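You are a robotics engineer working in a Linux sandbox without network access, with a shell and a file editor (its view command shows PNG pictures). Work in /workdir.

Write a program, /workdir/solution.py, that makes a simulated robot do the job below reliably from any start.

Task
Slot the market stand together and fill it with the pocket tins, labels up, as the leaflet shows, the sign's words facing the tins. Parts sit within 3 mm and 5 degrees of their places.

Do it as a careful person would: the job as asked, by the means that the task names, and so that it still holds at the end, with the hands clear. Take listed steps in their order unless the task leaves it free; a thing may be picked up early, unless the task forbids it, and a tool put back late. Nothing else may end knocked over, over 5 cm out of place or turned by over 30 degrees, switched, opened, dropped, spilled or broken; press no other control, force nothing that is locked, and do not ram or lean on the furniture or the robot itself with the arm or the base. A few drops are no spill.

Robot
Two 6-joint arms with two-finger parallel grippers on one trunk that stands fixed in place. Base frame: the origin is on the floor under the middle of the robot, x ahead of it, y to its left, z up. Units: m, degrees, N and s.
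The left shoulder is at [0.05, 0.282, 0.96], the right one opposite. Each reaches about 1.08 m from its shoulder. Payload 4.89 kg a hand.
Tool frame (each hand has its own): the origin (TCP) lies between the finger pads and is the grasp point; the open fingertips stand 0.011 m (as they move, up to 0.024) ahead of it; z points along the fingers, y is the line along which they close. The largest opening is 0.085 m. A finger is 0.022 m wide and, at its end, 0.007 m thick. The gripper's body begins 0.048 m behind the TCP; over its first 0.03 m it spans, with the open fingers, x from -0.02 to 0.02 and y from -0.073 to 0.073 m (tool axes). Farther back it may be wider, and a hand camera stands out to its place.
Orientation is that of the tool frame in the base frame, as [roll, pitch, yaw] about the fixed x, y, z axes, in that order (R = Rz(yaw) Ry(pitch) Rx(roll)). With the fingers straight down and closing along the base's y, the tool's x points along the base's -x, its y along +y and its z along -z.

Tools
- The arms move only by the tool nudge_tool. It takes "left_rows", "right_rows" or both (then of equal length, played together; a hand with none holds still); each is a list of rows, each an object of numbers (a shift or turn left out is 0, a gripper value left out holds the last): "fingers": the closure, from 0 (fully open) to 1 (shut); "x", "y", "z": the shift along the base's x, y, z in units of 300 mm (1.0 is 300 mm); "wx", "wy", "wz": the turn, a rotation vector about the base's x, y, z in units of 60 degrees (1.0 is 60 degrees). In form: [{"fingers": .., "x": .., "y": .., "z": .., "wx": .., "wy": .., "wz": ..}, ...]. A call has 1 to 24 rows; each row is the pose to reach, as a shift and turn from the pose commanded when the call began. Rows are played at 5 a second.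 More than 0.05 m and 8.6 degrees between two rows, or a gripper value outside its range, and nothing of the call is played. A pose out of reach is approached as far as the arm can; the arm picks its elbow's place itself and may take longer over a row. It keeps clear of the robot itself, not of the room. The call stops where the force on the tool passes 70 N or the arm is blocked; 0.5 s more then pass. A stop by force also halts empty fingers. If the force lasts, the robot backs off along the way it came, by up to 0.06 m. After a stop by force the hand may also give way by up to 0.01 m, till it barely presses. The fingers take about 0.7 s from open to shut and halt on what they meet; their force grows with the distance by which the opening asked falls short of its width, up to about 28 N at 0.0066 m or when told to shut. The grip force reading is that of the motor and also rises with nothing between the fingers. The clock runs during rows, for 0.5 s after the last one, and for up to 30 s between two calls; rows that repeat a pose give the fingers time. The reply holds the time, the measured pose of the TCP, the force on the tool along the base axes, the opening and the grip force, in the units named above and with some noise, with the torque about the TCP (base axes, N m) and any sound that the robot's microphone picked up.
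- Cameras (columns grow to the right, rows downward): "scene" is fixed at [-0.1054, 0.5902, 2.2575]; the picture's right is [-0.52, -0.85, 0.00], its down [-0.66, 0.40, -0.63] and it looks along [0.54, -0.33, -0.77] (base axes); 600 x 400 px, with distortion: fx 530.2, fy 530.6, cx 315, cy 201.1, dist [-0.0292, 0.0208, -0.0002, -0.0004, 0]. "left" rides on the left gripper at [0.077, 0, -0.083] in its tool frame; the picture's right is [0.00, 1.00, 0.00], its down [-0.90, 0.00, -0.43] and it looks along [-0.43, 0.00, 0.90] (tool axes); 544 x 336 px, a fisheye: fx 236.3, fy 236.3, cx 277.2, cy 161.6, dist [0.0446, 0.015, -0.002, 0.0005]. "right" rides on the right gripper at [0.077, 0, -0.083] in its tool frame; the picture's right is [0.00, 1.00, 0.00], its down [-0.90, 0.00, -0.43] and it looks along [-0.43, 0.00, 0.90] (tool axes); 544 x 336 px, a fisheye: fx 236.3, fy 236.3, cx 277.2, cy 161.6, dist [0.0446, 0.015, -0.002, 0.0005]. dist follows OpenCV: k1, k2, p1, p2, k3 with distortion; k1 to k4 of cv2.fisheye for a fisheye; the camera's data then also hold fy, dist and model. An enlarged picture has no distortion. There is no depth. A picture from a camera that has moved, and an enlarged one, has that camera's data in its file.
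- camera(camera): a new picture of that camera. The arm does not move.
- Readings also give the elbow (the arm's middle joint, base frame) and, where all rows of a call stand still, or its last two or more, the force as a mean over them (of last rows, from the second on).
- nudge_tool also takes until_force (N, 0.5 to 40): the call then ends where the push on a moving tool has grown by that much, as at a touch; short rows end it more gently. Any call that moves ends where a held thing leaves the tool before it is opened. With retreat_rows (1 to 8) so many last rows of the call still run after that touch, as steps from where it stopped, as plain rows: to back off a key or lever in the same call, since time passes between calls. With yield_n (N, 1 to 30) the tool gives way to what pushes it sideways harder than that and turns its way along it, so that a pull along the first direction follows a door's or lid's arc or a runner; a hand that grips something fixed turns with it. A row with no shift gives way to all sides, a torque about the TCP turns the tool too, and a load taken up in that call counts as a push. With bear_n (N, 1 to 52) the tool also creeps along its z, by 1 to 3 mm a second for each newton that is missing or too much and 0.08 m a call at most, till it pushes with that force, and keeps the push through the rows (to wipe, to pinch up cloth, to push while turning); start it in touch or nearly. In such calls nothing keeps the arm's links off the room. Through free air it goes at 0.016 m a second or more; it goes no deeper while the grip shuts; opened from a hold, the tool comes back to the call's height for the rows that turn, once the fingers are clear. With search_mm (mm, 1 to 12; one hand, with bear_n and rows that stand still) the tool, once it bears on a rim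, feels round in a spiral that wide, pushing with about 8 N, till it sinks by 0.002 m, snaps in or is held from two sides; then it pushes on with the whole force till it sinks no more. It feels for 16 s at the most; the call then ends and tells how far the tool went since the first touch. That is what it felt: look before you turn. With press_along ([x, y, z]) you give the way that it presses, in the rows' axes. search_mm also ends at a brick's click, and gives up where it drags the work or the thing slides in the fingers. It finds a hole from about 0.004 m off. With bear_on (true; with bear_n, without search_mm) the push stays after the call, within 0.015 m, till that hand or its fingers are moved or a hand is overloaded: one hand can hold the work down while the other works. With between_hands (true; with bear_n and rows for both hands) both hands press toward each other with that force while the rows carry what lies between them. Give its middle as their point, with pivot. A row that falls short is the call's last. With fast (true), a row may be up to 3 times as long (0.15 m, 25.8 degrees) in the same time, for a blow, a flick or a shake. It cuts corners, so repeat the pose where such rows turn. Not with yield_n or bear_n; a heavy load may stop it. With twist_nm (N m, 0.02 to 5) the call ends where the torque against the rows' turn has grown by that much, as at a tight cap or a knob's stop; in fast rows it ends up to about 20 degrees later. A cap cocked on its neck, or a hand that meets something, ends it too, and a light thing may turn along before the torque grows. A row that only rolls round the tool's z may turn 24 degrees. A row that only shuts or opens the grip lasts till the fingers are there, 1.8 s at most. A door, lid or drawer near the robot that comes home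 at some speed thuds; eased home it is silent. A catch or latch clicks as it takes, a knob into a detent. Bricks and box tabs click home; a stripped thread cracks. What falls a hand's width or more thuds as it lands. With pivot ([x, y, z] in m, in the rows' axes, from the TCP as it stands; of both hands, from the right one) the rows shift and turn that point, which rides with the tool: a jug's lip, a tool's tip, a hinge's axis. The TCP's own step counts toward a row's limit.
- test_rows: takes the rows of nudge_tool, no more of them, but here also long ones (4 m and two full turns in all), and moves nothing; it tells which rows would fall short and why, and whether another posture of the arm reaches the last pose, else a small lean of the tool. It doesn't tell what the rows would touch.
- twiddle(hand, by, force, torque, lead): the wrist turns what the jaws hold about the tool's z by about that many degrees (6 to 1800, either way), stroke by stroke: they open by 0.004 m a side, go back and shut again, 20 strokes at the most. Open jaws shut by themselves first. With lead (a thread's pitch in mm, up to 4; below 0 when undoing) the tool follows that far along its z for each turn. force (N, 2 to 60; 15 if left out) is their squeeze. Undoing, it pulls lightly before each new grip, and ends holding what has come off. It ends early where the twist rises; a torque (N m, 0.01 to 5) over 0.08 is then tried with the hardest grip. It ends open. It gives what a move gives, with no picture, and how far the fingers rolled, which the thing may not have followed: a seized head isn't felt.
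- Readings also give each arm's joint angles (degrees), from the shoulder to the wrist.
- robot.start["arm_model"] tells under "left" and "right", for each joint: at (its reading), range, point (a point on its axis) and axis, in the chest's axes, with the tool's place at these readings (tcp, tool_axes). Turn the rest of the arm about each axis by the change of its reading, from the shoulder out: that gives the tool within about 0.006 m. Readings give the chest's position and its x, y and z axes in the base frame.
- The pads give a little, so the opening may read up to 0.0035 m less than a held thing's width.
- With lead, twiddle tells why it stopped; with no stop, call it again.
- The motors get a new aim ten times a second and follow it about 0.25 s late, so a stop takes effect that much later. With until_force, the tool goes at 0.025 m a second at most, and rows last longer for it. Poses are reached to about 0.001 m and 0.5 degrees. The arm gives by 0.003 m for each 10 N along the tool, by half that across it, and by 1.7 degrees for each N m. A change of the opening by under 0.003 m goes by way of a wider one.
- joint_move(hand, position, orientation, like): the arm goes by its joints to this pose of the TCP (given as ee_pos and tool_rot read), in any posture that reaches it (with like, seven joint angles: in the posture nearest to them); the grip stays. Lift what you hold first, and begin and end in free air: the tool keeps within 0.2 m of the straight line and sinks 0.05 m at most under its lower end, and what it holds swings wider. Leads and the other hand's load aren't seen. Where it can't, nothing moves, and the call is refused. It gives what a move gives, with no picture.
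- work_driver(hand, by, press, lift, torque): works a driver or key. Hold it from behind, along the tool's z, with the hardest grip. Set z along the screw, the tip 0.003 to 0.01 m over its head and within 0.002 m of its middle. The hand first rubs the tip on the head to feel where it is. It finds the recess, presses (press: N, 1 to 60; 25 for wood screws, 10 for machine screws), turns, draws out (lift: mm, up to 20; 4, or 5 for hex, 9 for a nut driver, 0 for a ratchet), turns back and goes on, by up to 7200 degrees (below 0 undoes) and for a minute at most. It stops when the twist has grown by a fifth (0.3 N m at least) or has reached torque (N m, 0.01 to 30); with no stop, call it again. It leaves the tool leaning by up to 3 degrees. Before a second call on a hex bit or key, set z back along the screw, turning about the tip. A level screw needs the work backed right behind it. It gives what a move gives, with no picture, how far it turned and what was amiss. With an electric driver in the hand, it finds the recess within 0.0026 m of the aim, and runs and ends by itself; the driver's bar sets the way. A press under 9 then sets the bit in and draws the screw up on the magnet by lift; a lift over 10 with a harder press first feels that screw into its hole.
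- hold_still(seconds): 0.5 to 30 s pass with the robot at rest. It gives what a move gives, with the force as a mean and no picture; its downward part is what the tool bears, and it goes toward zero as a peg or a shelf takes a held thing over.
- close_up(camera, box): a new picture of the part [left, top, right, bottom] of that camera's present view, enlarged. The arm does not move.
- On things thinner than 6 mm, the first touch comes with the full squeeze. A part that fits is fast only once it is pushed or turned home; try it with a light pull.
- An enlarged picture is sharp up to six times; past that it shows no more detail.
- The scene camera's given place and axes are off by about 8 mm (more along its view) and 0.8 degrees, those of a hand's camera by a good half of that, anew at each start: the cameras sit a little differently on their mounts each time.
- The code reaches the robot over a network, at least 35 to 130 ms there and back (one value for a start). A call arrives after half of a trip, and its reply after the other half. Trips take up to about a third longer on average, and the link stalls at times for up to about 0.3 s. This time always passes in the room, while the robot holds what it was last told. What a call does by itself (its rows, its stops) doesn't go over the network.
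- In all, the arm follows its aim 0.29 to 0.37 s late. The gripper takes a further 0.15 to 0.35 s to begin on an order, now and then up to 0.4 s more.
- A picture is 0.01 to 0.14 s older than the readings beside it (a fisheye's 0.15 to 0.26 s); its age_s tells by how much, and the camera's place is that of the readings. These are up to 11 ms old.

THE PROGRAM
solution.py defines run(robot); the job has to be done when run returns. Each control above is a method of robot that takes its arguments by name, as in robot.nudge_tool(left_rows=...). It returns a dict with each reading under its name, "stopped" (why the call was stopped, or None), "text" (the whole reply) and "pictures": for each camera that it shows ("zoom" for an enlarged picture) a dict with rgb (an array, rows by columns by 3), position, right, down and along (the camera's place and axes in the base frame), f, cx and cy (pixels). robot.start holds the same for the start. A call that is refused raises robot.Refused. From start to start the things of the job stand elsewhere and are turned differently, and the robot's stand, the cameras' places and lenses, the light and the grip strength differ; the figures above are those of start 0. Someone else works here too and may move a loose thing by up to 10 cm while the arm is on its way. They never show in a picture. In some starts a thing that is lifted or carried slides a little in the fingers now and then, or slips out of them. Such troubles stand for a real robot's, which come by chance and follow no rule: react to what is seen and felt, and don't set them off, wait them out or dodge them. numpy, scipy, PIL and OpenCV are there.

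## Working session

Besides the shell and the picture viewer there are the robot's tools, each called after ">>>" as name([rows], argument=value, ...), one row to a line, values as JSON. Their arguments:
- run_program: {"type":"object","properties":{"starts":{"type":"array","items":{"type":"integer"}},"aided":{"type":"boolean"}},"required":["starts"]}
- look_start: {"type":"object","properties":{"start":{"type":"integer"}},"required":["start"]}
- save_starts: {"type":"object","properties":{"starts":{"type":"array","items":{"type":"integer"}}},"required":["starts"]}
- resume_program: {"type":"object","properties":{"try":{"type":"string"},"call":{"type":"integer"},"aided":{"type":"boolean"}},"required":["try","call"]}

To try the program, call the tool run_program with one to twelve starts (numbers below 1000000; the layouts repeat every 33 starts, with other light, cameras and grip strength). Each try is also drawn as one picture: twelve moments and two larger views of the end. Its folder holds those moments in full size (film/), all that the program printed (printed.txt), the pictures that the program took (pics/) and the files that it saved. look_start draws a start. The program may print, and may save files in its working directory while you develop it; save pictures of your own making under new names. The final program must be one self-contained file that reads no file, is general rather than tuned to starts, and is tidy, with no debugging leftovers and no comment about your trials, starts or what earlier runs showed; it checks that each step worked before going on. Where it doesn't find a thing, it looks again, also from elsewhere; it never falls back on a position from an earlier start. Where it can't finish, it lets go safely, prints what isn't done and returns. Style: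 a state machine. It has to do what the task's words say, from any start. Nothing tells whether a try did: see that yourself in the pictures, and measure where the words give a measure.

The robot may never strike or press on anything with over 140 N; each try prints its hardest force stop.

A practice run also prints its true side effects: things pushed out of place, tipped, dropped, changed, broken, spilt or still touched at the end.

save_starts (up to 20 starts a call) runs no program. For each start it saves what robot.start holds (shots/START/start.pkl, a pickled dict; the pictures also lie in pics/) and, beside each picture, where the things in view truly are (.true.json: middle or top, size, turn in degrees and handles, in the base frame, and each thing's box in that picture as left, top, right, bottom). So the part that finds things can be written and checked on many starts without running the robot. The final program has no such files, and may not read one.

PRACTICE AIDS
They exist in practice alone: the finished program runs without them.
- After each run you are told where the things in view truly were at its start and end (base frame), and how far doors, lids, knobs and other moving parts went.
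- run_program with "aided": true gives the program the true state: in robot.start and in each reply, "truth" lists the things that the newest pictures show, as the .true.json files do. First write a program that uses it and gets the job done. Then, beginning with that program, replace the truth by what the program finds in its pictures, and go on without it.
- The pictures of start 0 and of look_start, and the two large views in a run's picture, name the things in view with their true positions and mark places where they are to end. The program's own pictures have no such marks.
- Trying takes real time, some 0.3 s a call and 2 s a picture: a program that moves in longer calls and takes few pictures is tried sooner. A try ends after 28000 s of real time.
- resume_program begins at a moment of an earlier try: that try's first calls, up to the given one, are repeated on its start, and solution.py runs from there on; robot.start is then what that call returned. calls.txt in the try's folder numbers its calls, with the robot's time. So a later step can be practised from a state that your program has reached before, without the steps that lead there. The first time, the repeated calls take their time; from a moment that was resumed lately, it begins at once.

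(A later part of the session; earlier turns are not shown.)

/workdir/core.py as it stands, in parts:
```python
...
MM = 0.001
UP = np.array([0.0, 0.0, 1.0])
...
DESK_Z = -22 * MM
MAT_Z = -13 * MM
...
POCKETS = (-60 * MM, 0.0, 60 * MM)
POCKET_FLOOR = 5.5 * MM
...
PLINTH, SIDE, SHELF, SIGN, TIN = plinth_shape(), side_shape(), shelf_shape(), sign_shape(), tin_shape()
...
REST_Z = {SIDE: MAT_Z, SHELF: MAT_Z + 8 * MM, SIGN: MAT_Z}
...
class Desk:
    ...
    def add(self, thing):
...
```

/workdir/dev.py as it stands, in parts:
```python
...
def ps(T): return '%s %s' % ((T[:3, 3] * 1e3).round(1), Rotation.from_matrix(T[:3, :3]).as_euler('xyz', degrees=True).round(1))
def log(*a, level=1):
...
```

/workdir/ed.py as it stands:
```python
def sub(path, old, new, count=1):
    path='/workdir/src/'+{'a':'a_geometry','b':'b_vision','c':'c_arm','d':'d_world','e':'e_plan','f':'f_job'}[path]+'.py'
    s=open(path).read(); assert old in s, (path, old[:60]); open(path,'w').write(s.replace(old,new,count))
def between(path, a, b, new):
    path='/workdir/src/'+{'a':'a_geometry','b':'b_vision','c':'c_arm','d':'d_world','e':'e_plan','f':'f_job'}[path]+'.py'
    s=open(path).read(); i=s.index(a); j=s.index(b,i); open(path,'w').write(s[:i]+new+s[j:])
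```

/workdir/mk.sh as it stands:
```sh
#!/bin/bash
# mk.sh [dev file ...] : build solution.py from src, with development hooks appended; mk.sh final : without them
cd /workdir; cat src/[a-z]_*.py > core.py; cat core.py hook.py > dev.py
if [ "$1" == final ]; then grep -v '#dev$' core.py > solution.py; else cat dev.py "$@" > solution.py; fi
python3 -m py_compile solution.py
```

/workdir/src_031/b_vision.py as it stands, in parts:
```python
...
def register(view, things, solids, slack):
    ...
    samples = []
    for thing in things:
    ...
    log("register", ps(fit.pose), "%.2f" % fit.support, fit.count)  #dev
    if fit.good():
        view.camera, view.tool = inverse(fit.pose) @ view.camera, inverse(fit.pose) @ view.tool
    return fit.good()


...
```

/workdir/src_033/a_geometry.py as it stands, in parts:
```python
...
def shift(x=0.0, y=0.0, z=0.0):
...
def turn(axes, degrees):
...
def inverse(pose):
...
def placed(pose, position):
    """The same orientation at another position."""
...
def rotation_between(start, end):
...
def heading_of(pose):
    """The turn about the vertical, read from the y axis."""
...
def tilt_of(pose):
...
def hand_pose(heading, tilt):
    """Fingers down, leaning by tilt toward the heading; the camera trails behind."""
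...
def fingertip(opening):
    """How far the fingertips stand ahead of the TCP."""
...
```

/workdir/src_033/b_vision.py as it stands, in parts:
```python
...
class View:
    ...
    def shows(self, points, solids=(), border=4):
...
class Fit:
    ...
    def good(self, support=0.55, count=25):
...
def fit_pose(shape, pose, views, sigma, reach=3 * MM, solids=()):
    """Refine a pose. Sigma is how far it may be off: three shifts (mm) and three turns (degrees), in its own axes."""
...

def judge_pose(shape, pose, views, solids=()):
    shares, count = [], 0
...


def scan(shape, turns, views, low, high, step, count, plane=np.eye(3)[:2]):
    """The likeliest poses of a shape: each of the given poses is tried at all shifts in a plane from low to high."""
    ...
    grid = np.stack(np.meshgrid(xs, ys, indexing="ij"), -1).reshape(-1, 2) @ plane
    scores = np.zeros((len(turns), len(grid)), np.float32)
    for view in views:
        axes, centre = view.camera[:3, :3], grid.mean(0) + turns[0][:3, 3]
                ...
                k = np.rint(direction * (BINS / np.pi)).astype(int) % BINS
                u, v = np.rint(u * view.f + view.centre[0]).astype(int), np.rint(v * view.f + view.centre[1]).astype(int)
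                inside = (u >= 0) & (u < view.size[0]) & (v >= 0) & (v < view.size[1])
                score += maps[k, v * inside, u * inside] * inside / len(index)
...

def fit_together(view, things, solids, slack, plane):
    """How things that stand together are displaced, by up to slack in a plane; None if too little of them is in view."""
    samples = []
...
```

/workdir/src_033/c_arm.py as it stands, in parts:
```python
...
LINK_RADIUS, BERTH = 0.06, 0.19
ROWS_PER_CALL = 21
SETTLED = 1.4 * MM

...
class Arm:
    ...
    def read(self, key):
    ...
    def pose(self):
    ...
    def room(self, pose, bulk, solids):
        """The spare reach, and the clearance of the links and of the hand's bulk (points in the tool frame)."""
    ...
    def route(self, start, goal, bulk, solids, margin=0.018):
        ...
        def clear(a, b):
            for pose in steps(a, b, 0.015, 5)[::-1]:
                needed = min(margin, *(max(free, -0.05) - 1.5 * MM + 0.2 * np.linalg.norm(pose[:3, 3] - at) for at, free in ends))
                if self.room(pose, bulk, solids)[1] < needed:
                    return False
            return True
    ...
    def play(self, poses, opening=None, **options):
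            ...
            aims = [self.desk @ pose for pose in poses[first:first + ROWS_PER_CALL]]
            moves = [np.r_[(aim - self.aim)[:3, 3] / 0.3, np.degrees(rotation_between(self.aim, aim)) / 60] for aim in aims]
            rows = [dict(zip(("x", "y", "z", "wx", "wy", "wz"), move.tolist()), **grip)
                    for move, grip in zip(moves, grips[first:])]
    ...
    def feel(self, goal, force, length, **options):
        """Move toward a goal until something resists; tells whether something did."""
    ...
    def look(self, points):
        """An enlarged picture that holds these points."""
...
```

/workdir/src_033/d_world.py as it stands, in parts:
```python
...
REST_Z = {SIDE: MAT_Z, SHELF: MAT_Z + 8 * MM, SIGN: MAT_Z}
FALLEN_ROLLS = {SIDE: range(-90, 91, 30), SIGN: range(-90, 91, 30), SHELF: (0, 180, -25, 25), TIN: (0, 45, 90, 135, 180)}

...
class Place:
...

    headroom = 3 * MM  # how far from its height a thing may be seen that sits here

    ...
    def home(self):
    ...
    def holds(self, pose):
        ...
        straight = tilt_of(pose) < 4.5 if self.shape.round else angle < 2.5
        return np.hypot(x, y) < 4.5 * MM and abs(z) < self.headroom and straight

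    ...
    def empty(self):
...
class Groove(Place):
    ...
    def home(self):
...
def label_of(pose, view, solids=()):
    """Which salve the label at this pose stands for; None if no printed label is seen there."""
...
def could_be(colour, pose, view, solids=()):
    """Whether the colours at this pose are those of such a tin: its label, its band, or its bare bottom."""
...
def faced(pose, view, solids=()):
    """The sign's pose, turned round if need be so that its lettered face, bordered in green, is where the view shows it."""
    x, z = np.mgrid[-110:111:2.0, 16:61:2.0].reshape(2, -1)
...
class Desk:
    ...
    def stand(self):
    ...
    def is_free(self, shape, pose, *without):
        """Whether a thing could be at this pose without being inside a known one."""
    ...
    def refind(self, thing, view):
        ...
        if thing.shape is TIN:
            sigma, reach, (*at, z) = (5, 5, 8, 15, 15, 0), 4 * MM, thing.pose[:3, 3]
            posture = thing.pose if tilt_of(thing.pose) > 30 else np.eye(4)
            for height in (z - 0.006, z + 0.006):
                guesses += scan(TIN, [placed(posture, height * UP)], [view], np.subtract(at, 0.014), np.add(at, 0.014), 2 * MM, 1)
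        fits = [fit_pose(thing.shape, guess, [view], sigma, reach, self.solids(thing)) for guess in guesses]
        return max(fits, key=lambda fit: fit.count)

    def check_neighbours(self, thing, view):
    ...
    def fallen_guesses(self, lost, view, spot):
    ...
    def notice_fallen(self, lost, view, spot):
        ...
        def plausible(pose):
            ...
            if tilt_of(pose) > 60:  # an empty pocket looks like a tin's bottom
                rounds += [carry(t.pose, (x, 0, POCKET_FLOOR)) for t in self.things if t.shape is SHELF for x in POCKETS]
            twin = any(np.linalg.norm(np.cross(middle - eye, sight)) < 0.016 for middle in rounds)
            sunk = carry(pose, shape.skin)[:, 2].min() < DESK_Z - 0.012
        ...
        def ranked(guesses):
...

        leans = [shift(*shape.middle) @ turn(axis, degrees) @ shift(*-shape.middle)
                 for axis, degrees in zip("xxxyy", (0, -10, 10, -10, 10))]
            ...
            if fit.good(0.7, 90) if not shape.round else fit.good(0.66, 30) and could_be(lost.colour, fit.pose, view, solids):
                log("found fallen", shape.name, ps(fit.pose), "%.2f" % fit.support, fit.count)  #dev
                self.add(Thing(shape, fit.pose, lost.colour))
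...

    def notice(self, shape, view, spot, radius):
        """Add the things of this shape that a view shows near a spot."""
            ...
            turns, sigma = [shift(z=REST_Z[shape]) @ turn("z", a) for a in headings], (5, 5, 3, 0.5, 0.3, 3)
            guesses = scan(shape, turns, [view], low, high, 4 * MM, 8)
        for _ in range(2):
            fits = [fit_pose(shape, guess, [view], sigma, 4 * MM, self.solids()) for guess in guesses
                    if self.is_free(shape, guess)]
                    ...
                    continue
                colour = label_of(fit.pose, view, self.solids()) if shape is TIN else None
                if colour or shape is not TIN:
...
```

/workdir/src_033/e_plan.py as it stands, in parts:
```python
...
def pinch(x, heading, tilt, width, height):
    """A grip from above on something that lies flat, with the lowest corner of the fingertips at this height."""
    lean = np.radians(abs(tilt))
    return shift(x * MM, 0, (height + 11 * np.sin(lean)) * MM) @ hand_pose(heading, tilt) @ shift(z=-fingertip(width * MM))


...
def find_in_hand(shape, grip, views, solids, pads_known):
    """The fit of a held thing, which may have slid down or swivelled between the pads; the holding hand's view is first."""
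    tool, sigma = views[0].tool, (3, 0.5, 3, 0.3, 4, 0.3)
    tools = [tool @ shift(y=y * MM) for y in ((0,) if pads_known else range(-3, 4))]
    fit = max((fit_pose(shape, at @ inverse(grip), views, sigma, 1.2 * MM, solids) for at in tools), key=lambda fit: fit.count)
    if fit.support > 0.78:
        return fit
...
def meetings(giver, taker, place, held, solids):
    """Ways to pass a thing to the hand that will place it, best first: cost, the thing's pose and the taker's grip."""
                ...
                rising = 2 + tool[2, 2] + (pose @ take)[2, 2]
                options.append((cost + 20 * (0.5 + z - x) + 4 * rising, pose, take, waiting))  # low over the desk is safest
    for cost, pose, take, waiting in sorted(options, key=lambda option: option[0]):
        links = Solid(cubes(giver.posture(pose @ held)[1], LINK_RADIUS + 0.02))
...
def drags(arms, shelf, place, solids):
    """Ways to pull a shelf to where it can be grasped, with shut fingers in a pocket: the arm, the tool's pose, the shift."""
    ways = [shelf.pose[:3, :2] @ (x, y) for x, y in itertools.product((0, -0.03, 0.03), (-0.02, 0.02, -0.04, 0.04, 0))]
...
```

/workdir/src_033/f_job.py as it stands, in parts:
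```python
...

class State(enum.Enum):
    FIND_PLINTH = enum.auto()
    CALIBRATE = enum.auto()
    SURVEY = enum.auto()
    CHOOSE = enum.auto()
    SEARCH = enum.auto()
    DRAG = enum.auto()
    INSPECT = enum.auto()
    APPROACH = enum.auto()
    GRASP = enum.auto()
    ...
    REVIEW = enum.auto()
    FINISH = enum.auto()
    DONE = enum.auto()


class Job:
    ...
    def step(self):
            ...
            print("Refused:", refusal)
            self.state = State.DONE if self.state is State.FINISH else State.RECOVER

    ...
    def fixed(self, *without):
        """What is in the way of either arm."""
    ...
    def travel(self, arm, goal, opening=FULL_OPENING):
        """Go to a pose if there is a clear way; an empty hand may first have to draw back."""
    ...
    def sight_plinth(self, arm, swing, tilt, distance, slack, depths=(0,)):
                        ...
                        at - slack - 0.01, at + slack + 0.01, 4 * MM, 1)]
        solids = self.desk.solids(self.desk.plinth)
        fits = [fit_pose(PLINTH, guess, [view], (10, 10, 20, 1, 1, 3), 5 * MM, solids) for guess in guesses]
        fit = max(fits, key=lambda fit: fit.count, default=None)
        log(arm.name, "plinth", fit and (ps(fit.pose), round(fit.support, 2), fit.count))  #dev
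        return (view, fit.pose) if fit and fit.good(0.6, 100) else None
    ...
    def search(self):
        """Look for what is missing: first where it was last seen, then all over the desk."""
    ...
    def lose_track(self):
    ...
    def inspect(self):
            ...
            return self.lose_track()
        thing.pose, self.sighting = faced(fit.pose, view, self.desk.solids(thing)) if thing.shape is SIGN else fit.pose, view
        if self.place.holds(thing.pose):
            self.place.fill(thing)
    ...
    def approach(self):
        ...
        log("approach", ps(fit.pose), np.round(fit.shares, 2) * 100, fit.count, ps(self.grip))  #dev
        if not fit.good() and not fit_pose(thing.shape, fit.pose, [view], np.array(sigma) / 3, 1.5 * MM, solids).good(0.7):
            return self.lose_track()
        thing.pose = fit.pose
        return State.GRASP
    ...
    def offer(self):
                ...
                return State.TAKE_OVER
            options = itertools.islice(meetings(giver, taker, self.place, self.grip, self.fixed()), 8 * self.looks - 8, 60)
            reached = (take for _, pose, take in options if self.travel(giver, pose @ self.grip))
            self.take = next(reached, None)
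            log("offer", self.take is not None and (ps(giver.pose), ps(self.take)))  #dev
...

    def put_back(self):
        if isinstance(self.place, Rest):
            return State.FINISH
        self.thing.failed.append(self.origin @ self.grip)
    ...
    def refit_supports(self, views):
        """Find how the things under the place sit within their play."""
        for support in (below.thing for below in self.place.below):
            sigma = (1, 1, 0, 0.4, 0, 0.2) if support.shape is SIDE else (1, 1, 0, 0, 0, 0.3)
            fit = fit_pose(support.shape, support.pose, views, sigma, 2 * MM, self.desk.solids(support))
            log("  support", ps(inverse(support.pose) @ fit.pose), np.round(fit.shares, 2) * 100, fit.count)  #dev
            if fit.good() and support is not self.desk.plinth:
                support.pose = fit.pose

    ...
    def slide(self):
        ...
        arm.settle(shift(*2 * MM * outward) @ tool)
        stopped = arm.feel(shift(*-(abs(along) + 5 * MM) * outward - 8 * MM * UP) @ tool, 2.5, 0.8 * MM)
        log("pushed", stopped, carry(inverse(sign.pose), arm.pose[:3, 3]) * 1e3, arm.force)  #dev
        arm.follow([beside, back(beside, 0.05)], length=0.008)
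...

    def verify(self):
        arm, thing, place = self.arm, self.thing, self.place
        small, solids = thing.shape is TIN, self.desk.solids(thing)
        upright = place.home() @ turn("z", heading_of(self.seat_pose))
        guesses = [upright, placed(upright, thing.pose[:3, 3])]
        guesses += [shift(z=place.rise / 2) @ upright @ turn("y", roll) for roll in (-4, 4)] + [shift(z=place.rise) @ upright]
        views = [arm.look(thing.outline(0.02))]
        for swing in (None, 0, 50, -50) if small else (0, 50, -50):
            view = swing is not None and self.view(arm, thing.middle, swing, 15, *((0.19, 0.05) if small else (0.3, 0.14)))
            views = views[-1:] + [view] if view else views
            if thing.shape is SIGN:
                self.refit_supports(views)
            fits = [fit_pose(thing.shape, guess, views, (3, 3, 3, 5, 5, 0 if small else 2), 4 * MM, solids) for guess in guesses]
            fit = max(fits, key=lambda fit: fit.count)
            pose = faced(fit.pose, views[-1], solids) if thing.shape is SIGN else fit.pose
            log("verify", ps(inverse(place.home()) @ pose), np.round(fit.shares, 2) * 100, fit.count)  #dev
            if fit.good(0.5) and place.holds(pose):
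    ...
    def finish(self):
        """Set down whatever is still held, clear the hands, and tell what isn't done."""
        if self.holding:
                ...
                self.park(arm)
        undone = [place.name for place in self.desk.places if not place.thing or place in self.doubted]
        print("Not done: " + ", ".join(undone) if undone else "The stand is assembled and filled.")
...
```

```bash
cd /workdir && cat > _e.py <<'EOF'
from ed import *
# --- vision
sub('b', '''    scores = np.zeros((len(turns), len(grid)), np.float32)
''', '''    if not len(grid):
        return []
    scores = np.zeros((len(turns), len(grid)), np.float32)
''')
sub('b', '''                u, v = np.rint(u * view.f + view.centre[0]).astype(int), np.rint(v * view.f + view.centre[1]).astype(int)
''', '''                u = np.rint(u * view.f + view.centre[0]).astype(int)
                v = np.rint(v * view.f + view.centre[1]).astype(int)
''')
sub('b', '''"""How things that stand together are displaced, by up to slack in a plane; None if too little of them is in view."""''',
 '''"""How things that stand together are displaced, by up to slack in a plane; None if too little of them shows."""''')
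# --- arm
sub('c', '''                needed = min(margin, *(max(free, -0.05) - 1.5 * MM + 0.2 * np.linalg.norm(pose[:3, 3] - at) for at, free in ends))
                if self.room(pose, bulk, solids)[1] < needed:
''', '''                near_ends = (max(free, -0.05) - 1.5 * MM + 0.2 * np.linalg.norm(pose[:3, 3] - at) for at, free in ends)
                if self.room(pose, bulk, solids)[1] < min(margin, *near_ends):
''')
sub('c', '''            moves = [np.r_[(aim - self.aim)[:3, 3] / 0.3, np.degrees(rotation_between(self.aim, aim)) / 60] for aim in aims]
''', '''            moves = [np.r_[(aim - self.aim)[:3, 3] / ROW_SHIFT, np.degrees(rotation_between(self.aim, aim)) / ROW_TURN]
                     for aim in aims]
''')
sub('c', '''ROWS_PER_CALL = 21
''', '''ROWS_PER_CALL, ROW_SHIFT, ROW_TURN = 21, 0.3, 60
''')
# --- world
sub('d', '''FALLEN_ROLLS = {SIDE: range(-90, 91, 30), SIGN: range(-90, 91, 30), SHELF: (0, 180, -25, 25), TIN: (0, 45, 90, 135, 180)}''',
 '''FALLEN_ROLLS = {SIDE: range(-90, 91, 30), SIGN: range(-90, 91, 30), SHELF: (0, 180, -25, 25), TIN: range(0, 181, 45)}''')
sub('d', '''"""The sign's pose, turned round if need be so that its lettered face, bordered in green, is where the view shows it."""''',
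 '''"""The sign's pose, turned round if need be so that its lettered, green-bordered face is where it is seen."""''')
sub('d', '''            sigma, reach, (*at, z) = (5, 5, 8, 15, 15, 0), 4 * MM, thing.pose[:3, 3]
            posture = thing.pose if tilt_of(thing.pose) > 30 else np.eye(4)
            for height in (z - 0.006, z + 0.006):
                guesses += scan(TIN, [placed(posture, height * UP)], [view], np.subtract(at, 0.014), np.add(at, 0.014), 2 * MM, 1)
''', '''            sigma, reach, at = (5, 5, 8, 15, 15, 0), 4 * MM, thing.pose[:2, 3]
            posture = thing.pose if tilt_of(thing.pose) > 30 else np.eye(4)
            for height in thing.pose[2, 3] + (-0.006, 0.006):
                guesses += scan(TIN, [placed(posture, height * UP)], [view], at - 0.014, at + 0.014, 2 * MM, 1)
'''.replace("thing.pose[2, 3] + (-0.006, 0.006)", "(thing.pose[2, 3] - 0.006, thing.pose[2, 3] + 0.006)"))
sub('d', '''                rounds += [carry(t.pose, (x, 0, POCKET_FLOOR)) for t in self.things if t.shape is SHELF for x in POCKETS]
''', '''                shelves = [thing for thing in self.things if thing.shape is SHELF]
                rounds += [carry(shelf.pose, (x, 0, POCKET_FLOOR)) for shelf in shelves for x in POCKETS]
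''')
between('d', '''        leans = [shift(*shape.middle) @ turn(axis''', '''                log("found fallen"''', '''        def convincing(fit):
            if shape is TIN:
                return fit.good(0.66, 30) and could_be(lost.colour, fit.pose, view, solids)
            return fit.good(0.7, 90)

        leans = [shift(*shape.middle) @ turn(axis, degrees) @ shift(*-shape.middle)
                 for axis, degrees in zip("xxxyy", (0, -10, 10, -10, 10))]
        rough = ranked(self.fallen_guesses(lost, view, spot))[:8]
        for fit in ranked(fit.pose @ lean for fit in rough for lean in leans):
            log("fallen?", shape.name, ps(fit.pose), "%.2f" % fit.support, fit.count, level=2)  #dev
            if convincing(fit):
''')
between('d', '''    def notice(self, shape, view, spot, radius):''', '''                colour = label_of(fit.pose, view, self.solids())''', '''    def tin_guesses(self, view, low, high):
        """Where upright tins may be: on the desk, on a mat or, once work has begun, on the stand."""
        guesses = scan(TIN, [shift(z=DESK_Z), shift(z=MAT_Z)], [view], low, high, 2.5 * MM, 24)
        for base in self.stand if self.surveyed else ():
            outline = base.outline(0.01)[:, :2]
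            if base.shape in (PLINTH, SHELF) and (outline.min(0) < high).all() and (outline.max(0) > low).all():
                top = base.outline()[:, 2].max()
                turns = [shift(z=top), shift(z=top - 5 * MM)]
                guesses += scan(TIN, turns, [view], outline.min(0), outline.max(0), 2.5 * MM, 6)
        return guesses

    def notice(self, shape, view, spot, radius):
        """Add the things of this shape that a view shows near a spot."""
        front = -0.24 if shape is TIN else -0.21
        low, high = np.maximum(spot[:2] - radius, (front, -0.6)), np.minimum(spot[:2] + radius, (0.2, 0.6))
        if shape is TIN:
            guesses, sigma, proof = self.tin_guesses(view, low, high), (5, 5, 4, 8, 8, 0), (0.62, 30)
        else:
            headings = range(-180, 180, 3) if self.surveyed else range(-12, 13, 3)
            turns = [shift(z=REST_Z[shape]) @ turn("z", heading) for heading in headings]
            guesses, sigma, proof = scan(shape, turns, [view], low, high, 4 * MM, 8), (5, 5, 3, 0.5, 0.3, 3), (0.68, 100)
        for _ in range(2):  # a part that is found may explain why less is seen of the one behind it
            fits = [fit_pose(shape, guess, [view], sigma, 4 * MM, self.solids()) for guess in guesses
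                    if self.is_free(shape, guess)]
            known = len(self.things)
            for fit in sorted(fits, key=lambda fit: -fit.count):
                log("candidate", shape.name, ps(fit.pose), "%.2f" % fit.support, fit.count, level=2)  #dev
                if not fit.good(*proof) or not self.is_free(shape, fit.pose):
                    continue
''')
sub('d', '''            guesses, sigma, proof = scan(shape, turns, [view], low, high, 4 * MM, 8), (5, 5, 3, 0.5, 0.3, 3), (0.68, 100)
''', '''            guesses = scan(shape, turns, [view], low, high, 4 * MM, 8)
            sigma, proof = (5, 5, 3, 0.5, 0.3, 3), (0.68, 100)
''')
sub('d', '''            guesses, sigma, proof = self.tin_guesses(view, low, high), (5, 5, 4, 8, 8, 0), (0.62, 30)
''', '''            guesses = self.tin_guesses(view, low, high)
            sigma, proof = (5, 5, 4, 8, 8, 0), (0.62, 30)
''')
sub('d', '''    headroom = 3 * MM  # how far from its height a thing may be seen that sits here''',
         '''    headroom = 3 * MM  # how much too high a thing may be seen that sits here''')
sub('d', '''abs(z) < self.headroom and straight''', '''-5 * MM < z < self.headroom and straight''')
# --- plan
sub('e', '''    lean = np.radians(abs(tilt))
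    return shift(x * MM, 0, (height + 11 * np.sin(lean)) * MM) @ hand_pose(heading, tilt) @ shift(z=-fingertip(width * MM))
''', '''    z = height + 11 * np.sin(np.radians(abs(tilt)))
    return shift(x * MM, 0, z * MM) @ hand_pose(heading, tilt) @ shift(z=-fingertip(width * MM))
''')
sub('e', '''"""A grip from above on something that lies flat, with the lowest corner of the fingertips at this height."""''',
 '''"""A grip from above on something that lies flat, with the fingertips' lowest corner at a height (all in mm)."""''')
sub('e', '''"""The fit of a held thing, which may have slid down or swivelled between the pads; the holding hand's view is first."""''',
 '''"""The fit of a held thing, which may have slid or swivelled between the pads; the holder's view comes first."""''')
sub('e', '''    fit = max((fit_pose(shape, at @ inverse(grip), views, sigma, 1.2 * MM, solids) for at in tools), key=lambda fit: fit.count)
''', '''    fit = best_fit(shape, [at @ inverse(grip) for at in tools], views, sigma, 1.2 * MM, solids)
''')
sub('b', '''def judge_pose(''', '''def best_fit(shape, guesses, views, sigma, reach, solids=()):
    """Of the fits from several guesses, the one that the most edges bear out."""
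    fits = (fit_pose(shape, guess, views, sigma, reach, solids) for guess in guesses)
    return max(fits, key=lambda fit: fit.count, default=None)


def judge_pose(''')
sub('d', '''        fits = [fit_pose(thing.shape, guess, [view], sigma, reach, self.solids(thing)) for guess in guesses]
        return max(fits, key=lambda fit: fit.count)
''', '''        return best_fit(thing.shape, guesses, [view], sigma, reach, self.solids(thing))
''')
sub('f', '''        solids = self.desk.solids(self.desk.plinth)
        fits = [fit_pose(PLINTH, guess, [view], (10, 10, 20, 1, 1, 3), 5 * MM, solids) for guess in guesses]
        fit = max(fits, key=lambda fit: fit.count, default=None)
''', '''        fit = best_fit(PLINTH, guesses, [view], (10, 10, 20, 1, 1, 3), 5 * MM, self.desk.solids(self.desk.plinth))
''')
sub('e', '''                options.append((cost + 20 * (0.5 + z - x) + 4 * rising, pose, take, waiting))  # low over the desk is safest
''', '''                exposed = 0.5 + z - x  # low over the desk is safest
                options.append((cost + 20 * exposed + 4 * rising, pose, take, waiting))
''')
sub('e', '''"""Ways to pull a shelf to where it can be grasped, with shut fingers in a pocket: the arm, the tool's pose, the shift."""''',
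 '''"""Ways to pull a shelf into the open with shut fingers in a pocket: the arm, the tool's pose and the shift."""''')
# --- job
sub('f', '''        thing.pose, self.sighting = faced(fit.pose, view, self.desk.solids(thing)) if thing.shape is SIGN else fit.pose, view
''', '''        thing.pose = faced(fit.pose, view, self.desk.solids(thing)) if thing.shape is SIGN else fit.pose
        self.sighting = view
''')
sub('f', '''        if not fit.good() and not fit_pose(thing.shape, fit.pose, [view], np.array(sigma) / 3, 1.5 * MM, solids).good(0.7):
            return self.lose_track()
''', '''        if not fit.good():
            close_only = fit_pose(thing.shape, fit.pose, [view], np.array(sigma) / 3, 1.5 * MM, solids)
            if not close_only.good(0.7):
                return self.lose_track()
''')
sub('f', '''            options = itertools.islice(meetings(giver, taker, self.place, self.grip, self.fixed()), 8 * self.looks - 8, 60)
            reached = (take for _, pose, take in options if self.travel(giver, pose @ self.grip))
''', '''            options = meetings(giver, taker, self.place, self.grip, self.fixed())
            untried = itertools.islice(options, 8 * (self.looks - 1), 60)
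            reached = (take for _, pose, take in untried if self.travel(giver, pose @ self.grip))
''')
between('f', '''    def verify(self):''', '''            pose = faced(fit.pose, views[-1], solids)''', '''    def verify(self):
        """Look, from several sides if need be, whether the thing that was let go sits in its place."""
        arm, thing, place = self.arm, self.thing, self.place
        small, solids = thing.shape is TIN, self.desk.solids(thing)
        distance, radius = (0.19, 0.05) if small else (0.3, 0.14)
        upright = place.home() @ turn("z", heading_of(self.seat_pose))
        cocked = [shift(z=place.rise / 2) @ upright @ turn("y", roll) for roll in (-4, 4)]
        guesses = [upright, placed(upright, thing.pose[:3, 3]), *cocked, shift(z=place.rise) @ upright]
        views = [arm.look(thing.outline(0.02))]
        for swing in (None, 0, 50, -50) if small else (0, 50, -50):
            view = swing is not None and self.view(arm, thing.middle, swing, 15, distance, radius)
            views = views[-1:] + [view] if view else views
            if thing.shape is SIGN:
                self.refit_supports(views)
            fit = best_fit(thing.shape, guesses, views, (3, 3, 3, 5, 5, 0 if small else 2), 4 * MM, solids)
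''')
sub('f', '''        for support in (below.thing for below in self.place.below):
''', '''        for support in (below.thing for below in self.place.below if below.shape is not PLINTH):
''')
sub('f', '''            if fit.good() and support is not self.desk.plinth:
''', '''            if fit.good():
''')
# --- the report is a state of its own
sub('f', '''    FINISH = enum.auto()
''', '''    FINISH = enum.auto()
    REPORT = enum.auto()
''')
sub('f', '''State.DONE if self.state is State.FINISH else State.RECOVER''', '''State.REPORT if self.state is State.FINISH else State.RECOVER''')
sub('f', '''"""Set down whatever is still held, clear the hands, and tell what isn't done."""''', '''"""Set down whatever is still held, and clear the hands."""''')
sub('f', '''        undone = [place.name''', '''        return State.REPORT

    def report(self):
        undone = [place.name''')
sub('f', '''class State(enum.Enum):
''', '''class State(enum.Enum):
    """Each state is the method of Job that bears its name; that method gives the next state.

    FIND_PLINTH, CALIBRATE and SURVEY come once. Each place is then filled by CHOOSE, INSPECT, APPROACH, GRASP,
    CARRY, ALIGN, SEAT, RELEASE and VERIFY; the sign also needs SLIDE. REVIEW, FINISH and REPORT end the job.
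    SEARCH, DRAG, OFFER, TAKE_OVER and RECOVER are for things that were moved, slipped or fell over.
    """

''')
for name, doc in dict(
    find_plinth="Spot the plinth in whole pictures, and make sure of it from close by.",
    calibrate="Let each arm that can reach the plinth look at it from several sides.",
    survey="Look over the desk for the parts and the tins.",
    choose="Choose the thing, the arm and the grasp for the first place that is empty.",
    approach="Bring the open hand close, and see that the thing is still there.",
    grasp="Shut the hand on the thing, and lift it.",
    offer="Hold the thing out where the other hand can take it.",
    take_over="Take the thing with the other hand; the first lets go only once that grip is felt.",
    carry="Bring the thing over its place, if it can be put in as it is held.").items():
    sub('f', '    def %s(self):\n' % name, '    def %s(self):\n        """%s"""\n' % (name, doc))
sub('f', '''    def put_back(self):
''', '''    def put_back(self):
        """Give up on this grasp: the thing is to be set down where it was taken."""
''')
EOF
python3 _e.py && ./mk.sh final && awk 'length > 120 {print NR": "length": "$0}' solution.py; grep -n 'log(\|[^a-z_]ps(' solution.py; wc -l solution.py
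python3 - <<'EOF'
import ast,re
s=open('/workdir/solution.py').read(); t=ast.parse(s)
names=set()
for n in ast.walk(t):
    if isinstance(n,(ast.FunctionDef,ast.ClassDef)): names.add(n.name)
for n in t.body:
    if isinstance(n,ast.Assign):
        for x in ast.walk(n):
            if isinstance(x,ast.Name) and isinstance(x.ctx,ast.Store): names.add(x.id)
for n in sorted(names):
    if len(re.findall(r'\b'+n+r'\b',s))<2 and not re.search(r'State\.'+n.upper(),s): print('unused',n)
# unused locals
for f in ast.walk(t):
    if isinstance(f,ast.FunctionDef):
        st={x.id for x in ast.walk(f) if isinstance(x,ast.Name) and isinstance(x.ctx,ast.Store)}|{a.arg for a in f.args.args}
        ld={x.id for x in ast.walk(f) if isinstance(x,ast.Name) and isinstance(x.ctx,ast.Load)}
        if st-ld-{'_','self'}: print(f.name, st-ld-{'_','self'})
attrs={x.attr for x in ast.walk(t) if isinstance(x,ast.Attribute) and isinstance(x.ctx,ast.Store)}-{x.attr for x in ast.walk(t) if isinstance(x,ast.Attribute) and isinstance(x.ctx,ast.Load)}
print(attrs)
EOF
```

```text
551:        light = np.log((r + g + b) / np.median(r + g + b))
2114 solution.py
unused run
scan {'score'}
cradles {'pose'}
slide {'stopped'}
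set()
```

```bash
cd /workdir && cat > _e.py <<'EOF'
from ed import *
sub('f', '''        stopped = arm.feel(shift(*-(abs(along)''', '''        arm.feel(shift(*-(abs(along)''')
sub('f', '''log("pushed", stopped, ''', '''log("pushed", arm.reading["stopped"], ''')
EOF
python3 _e.py && ./mk.sh
```

```text
(no output)
```

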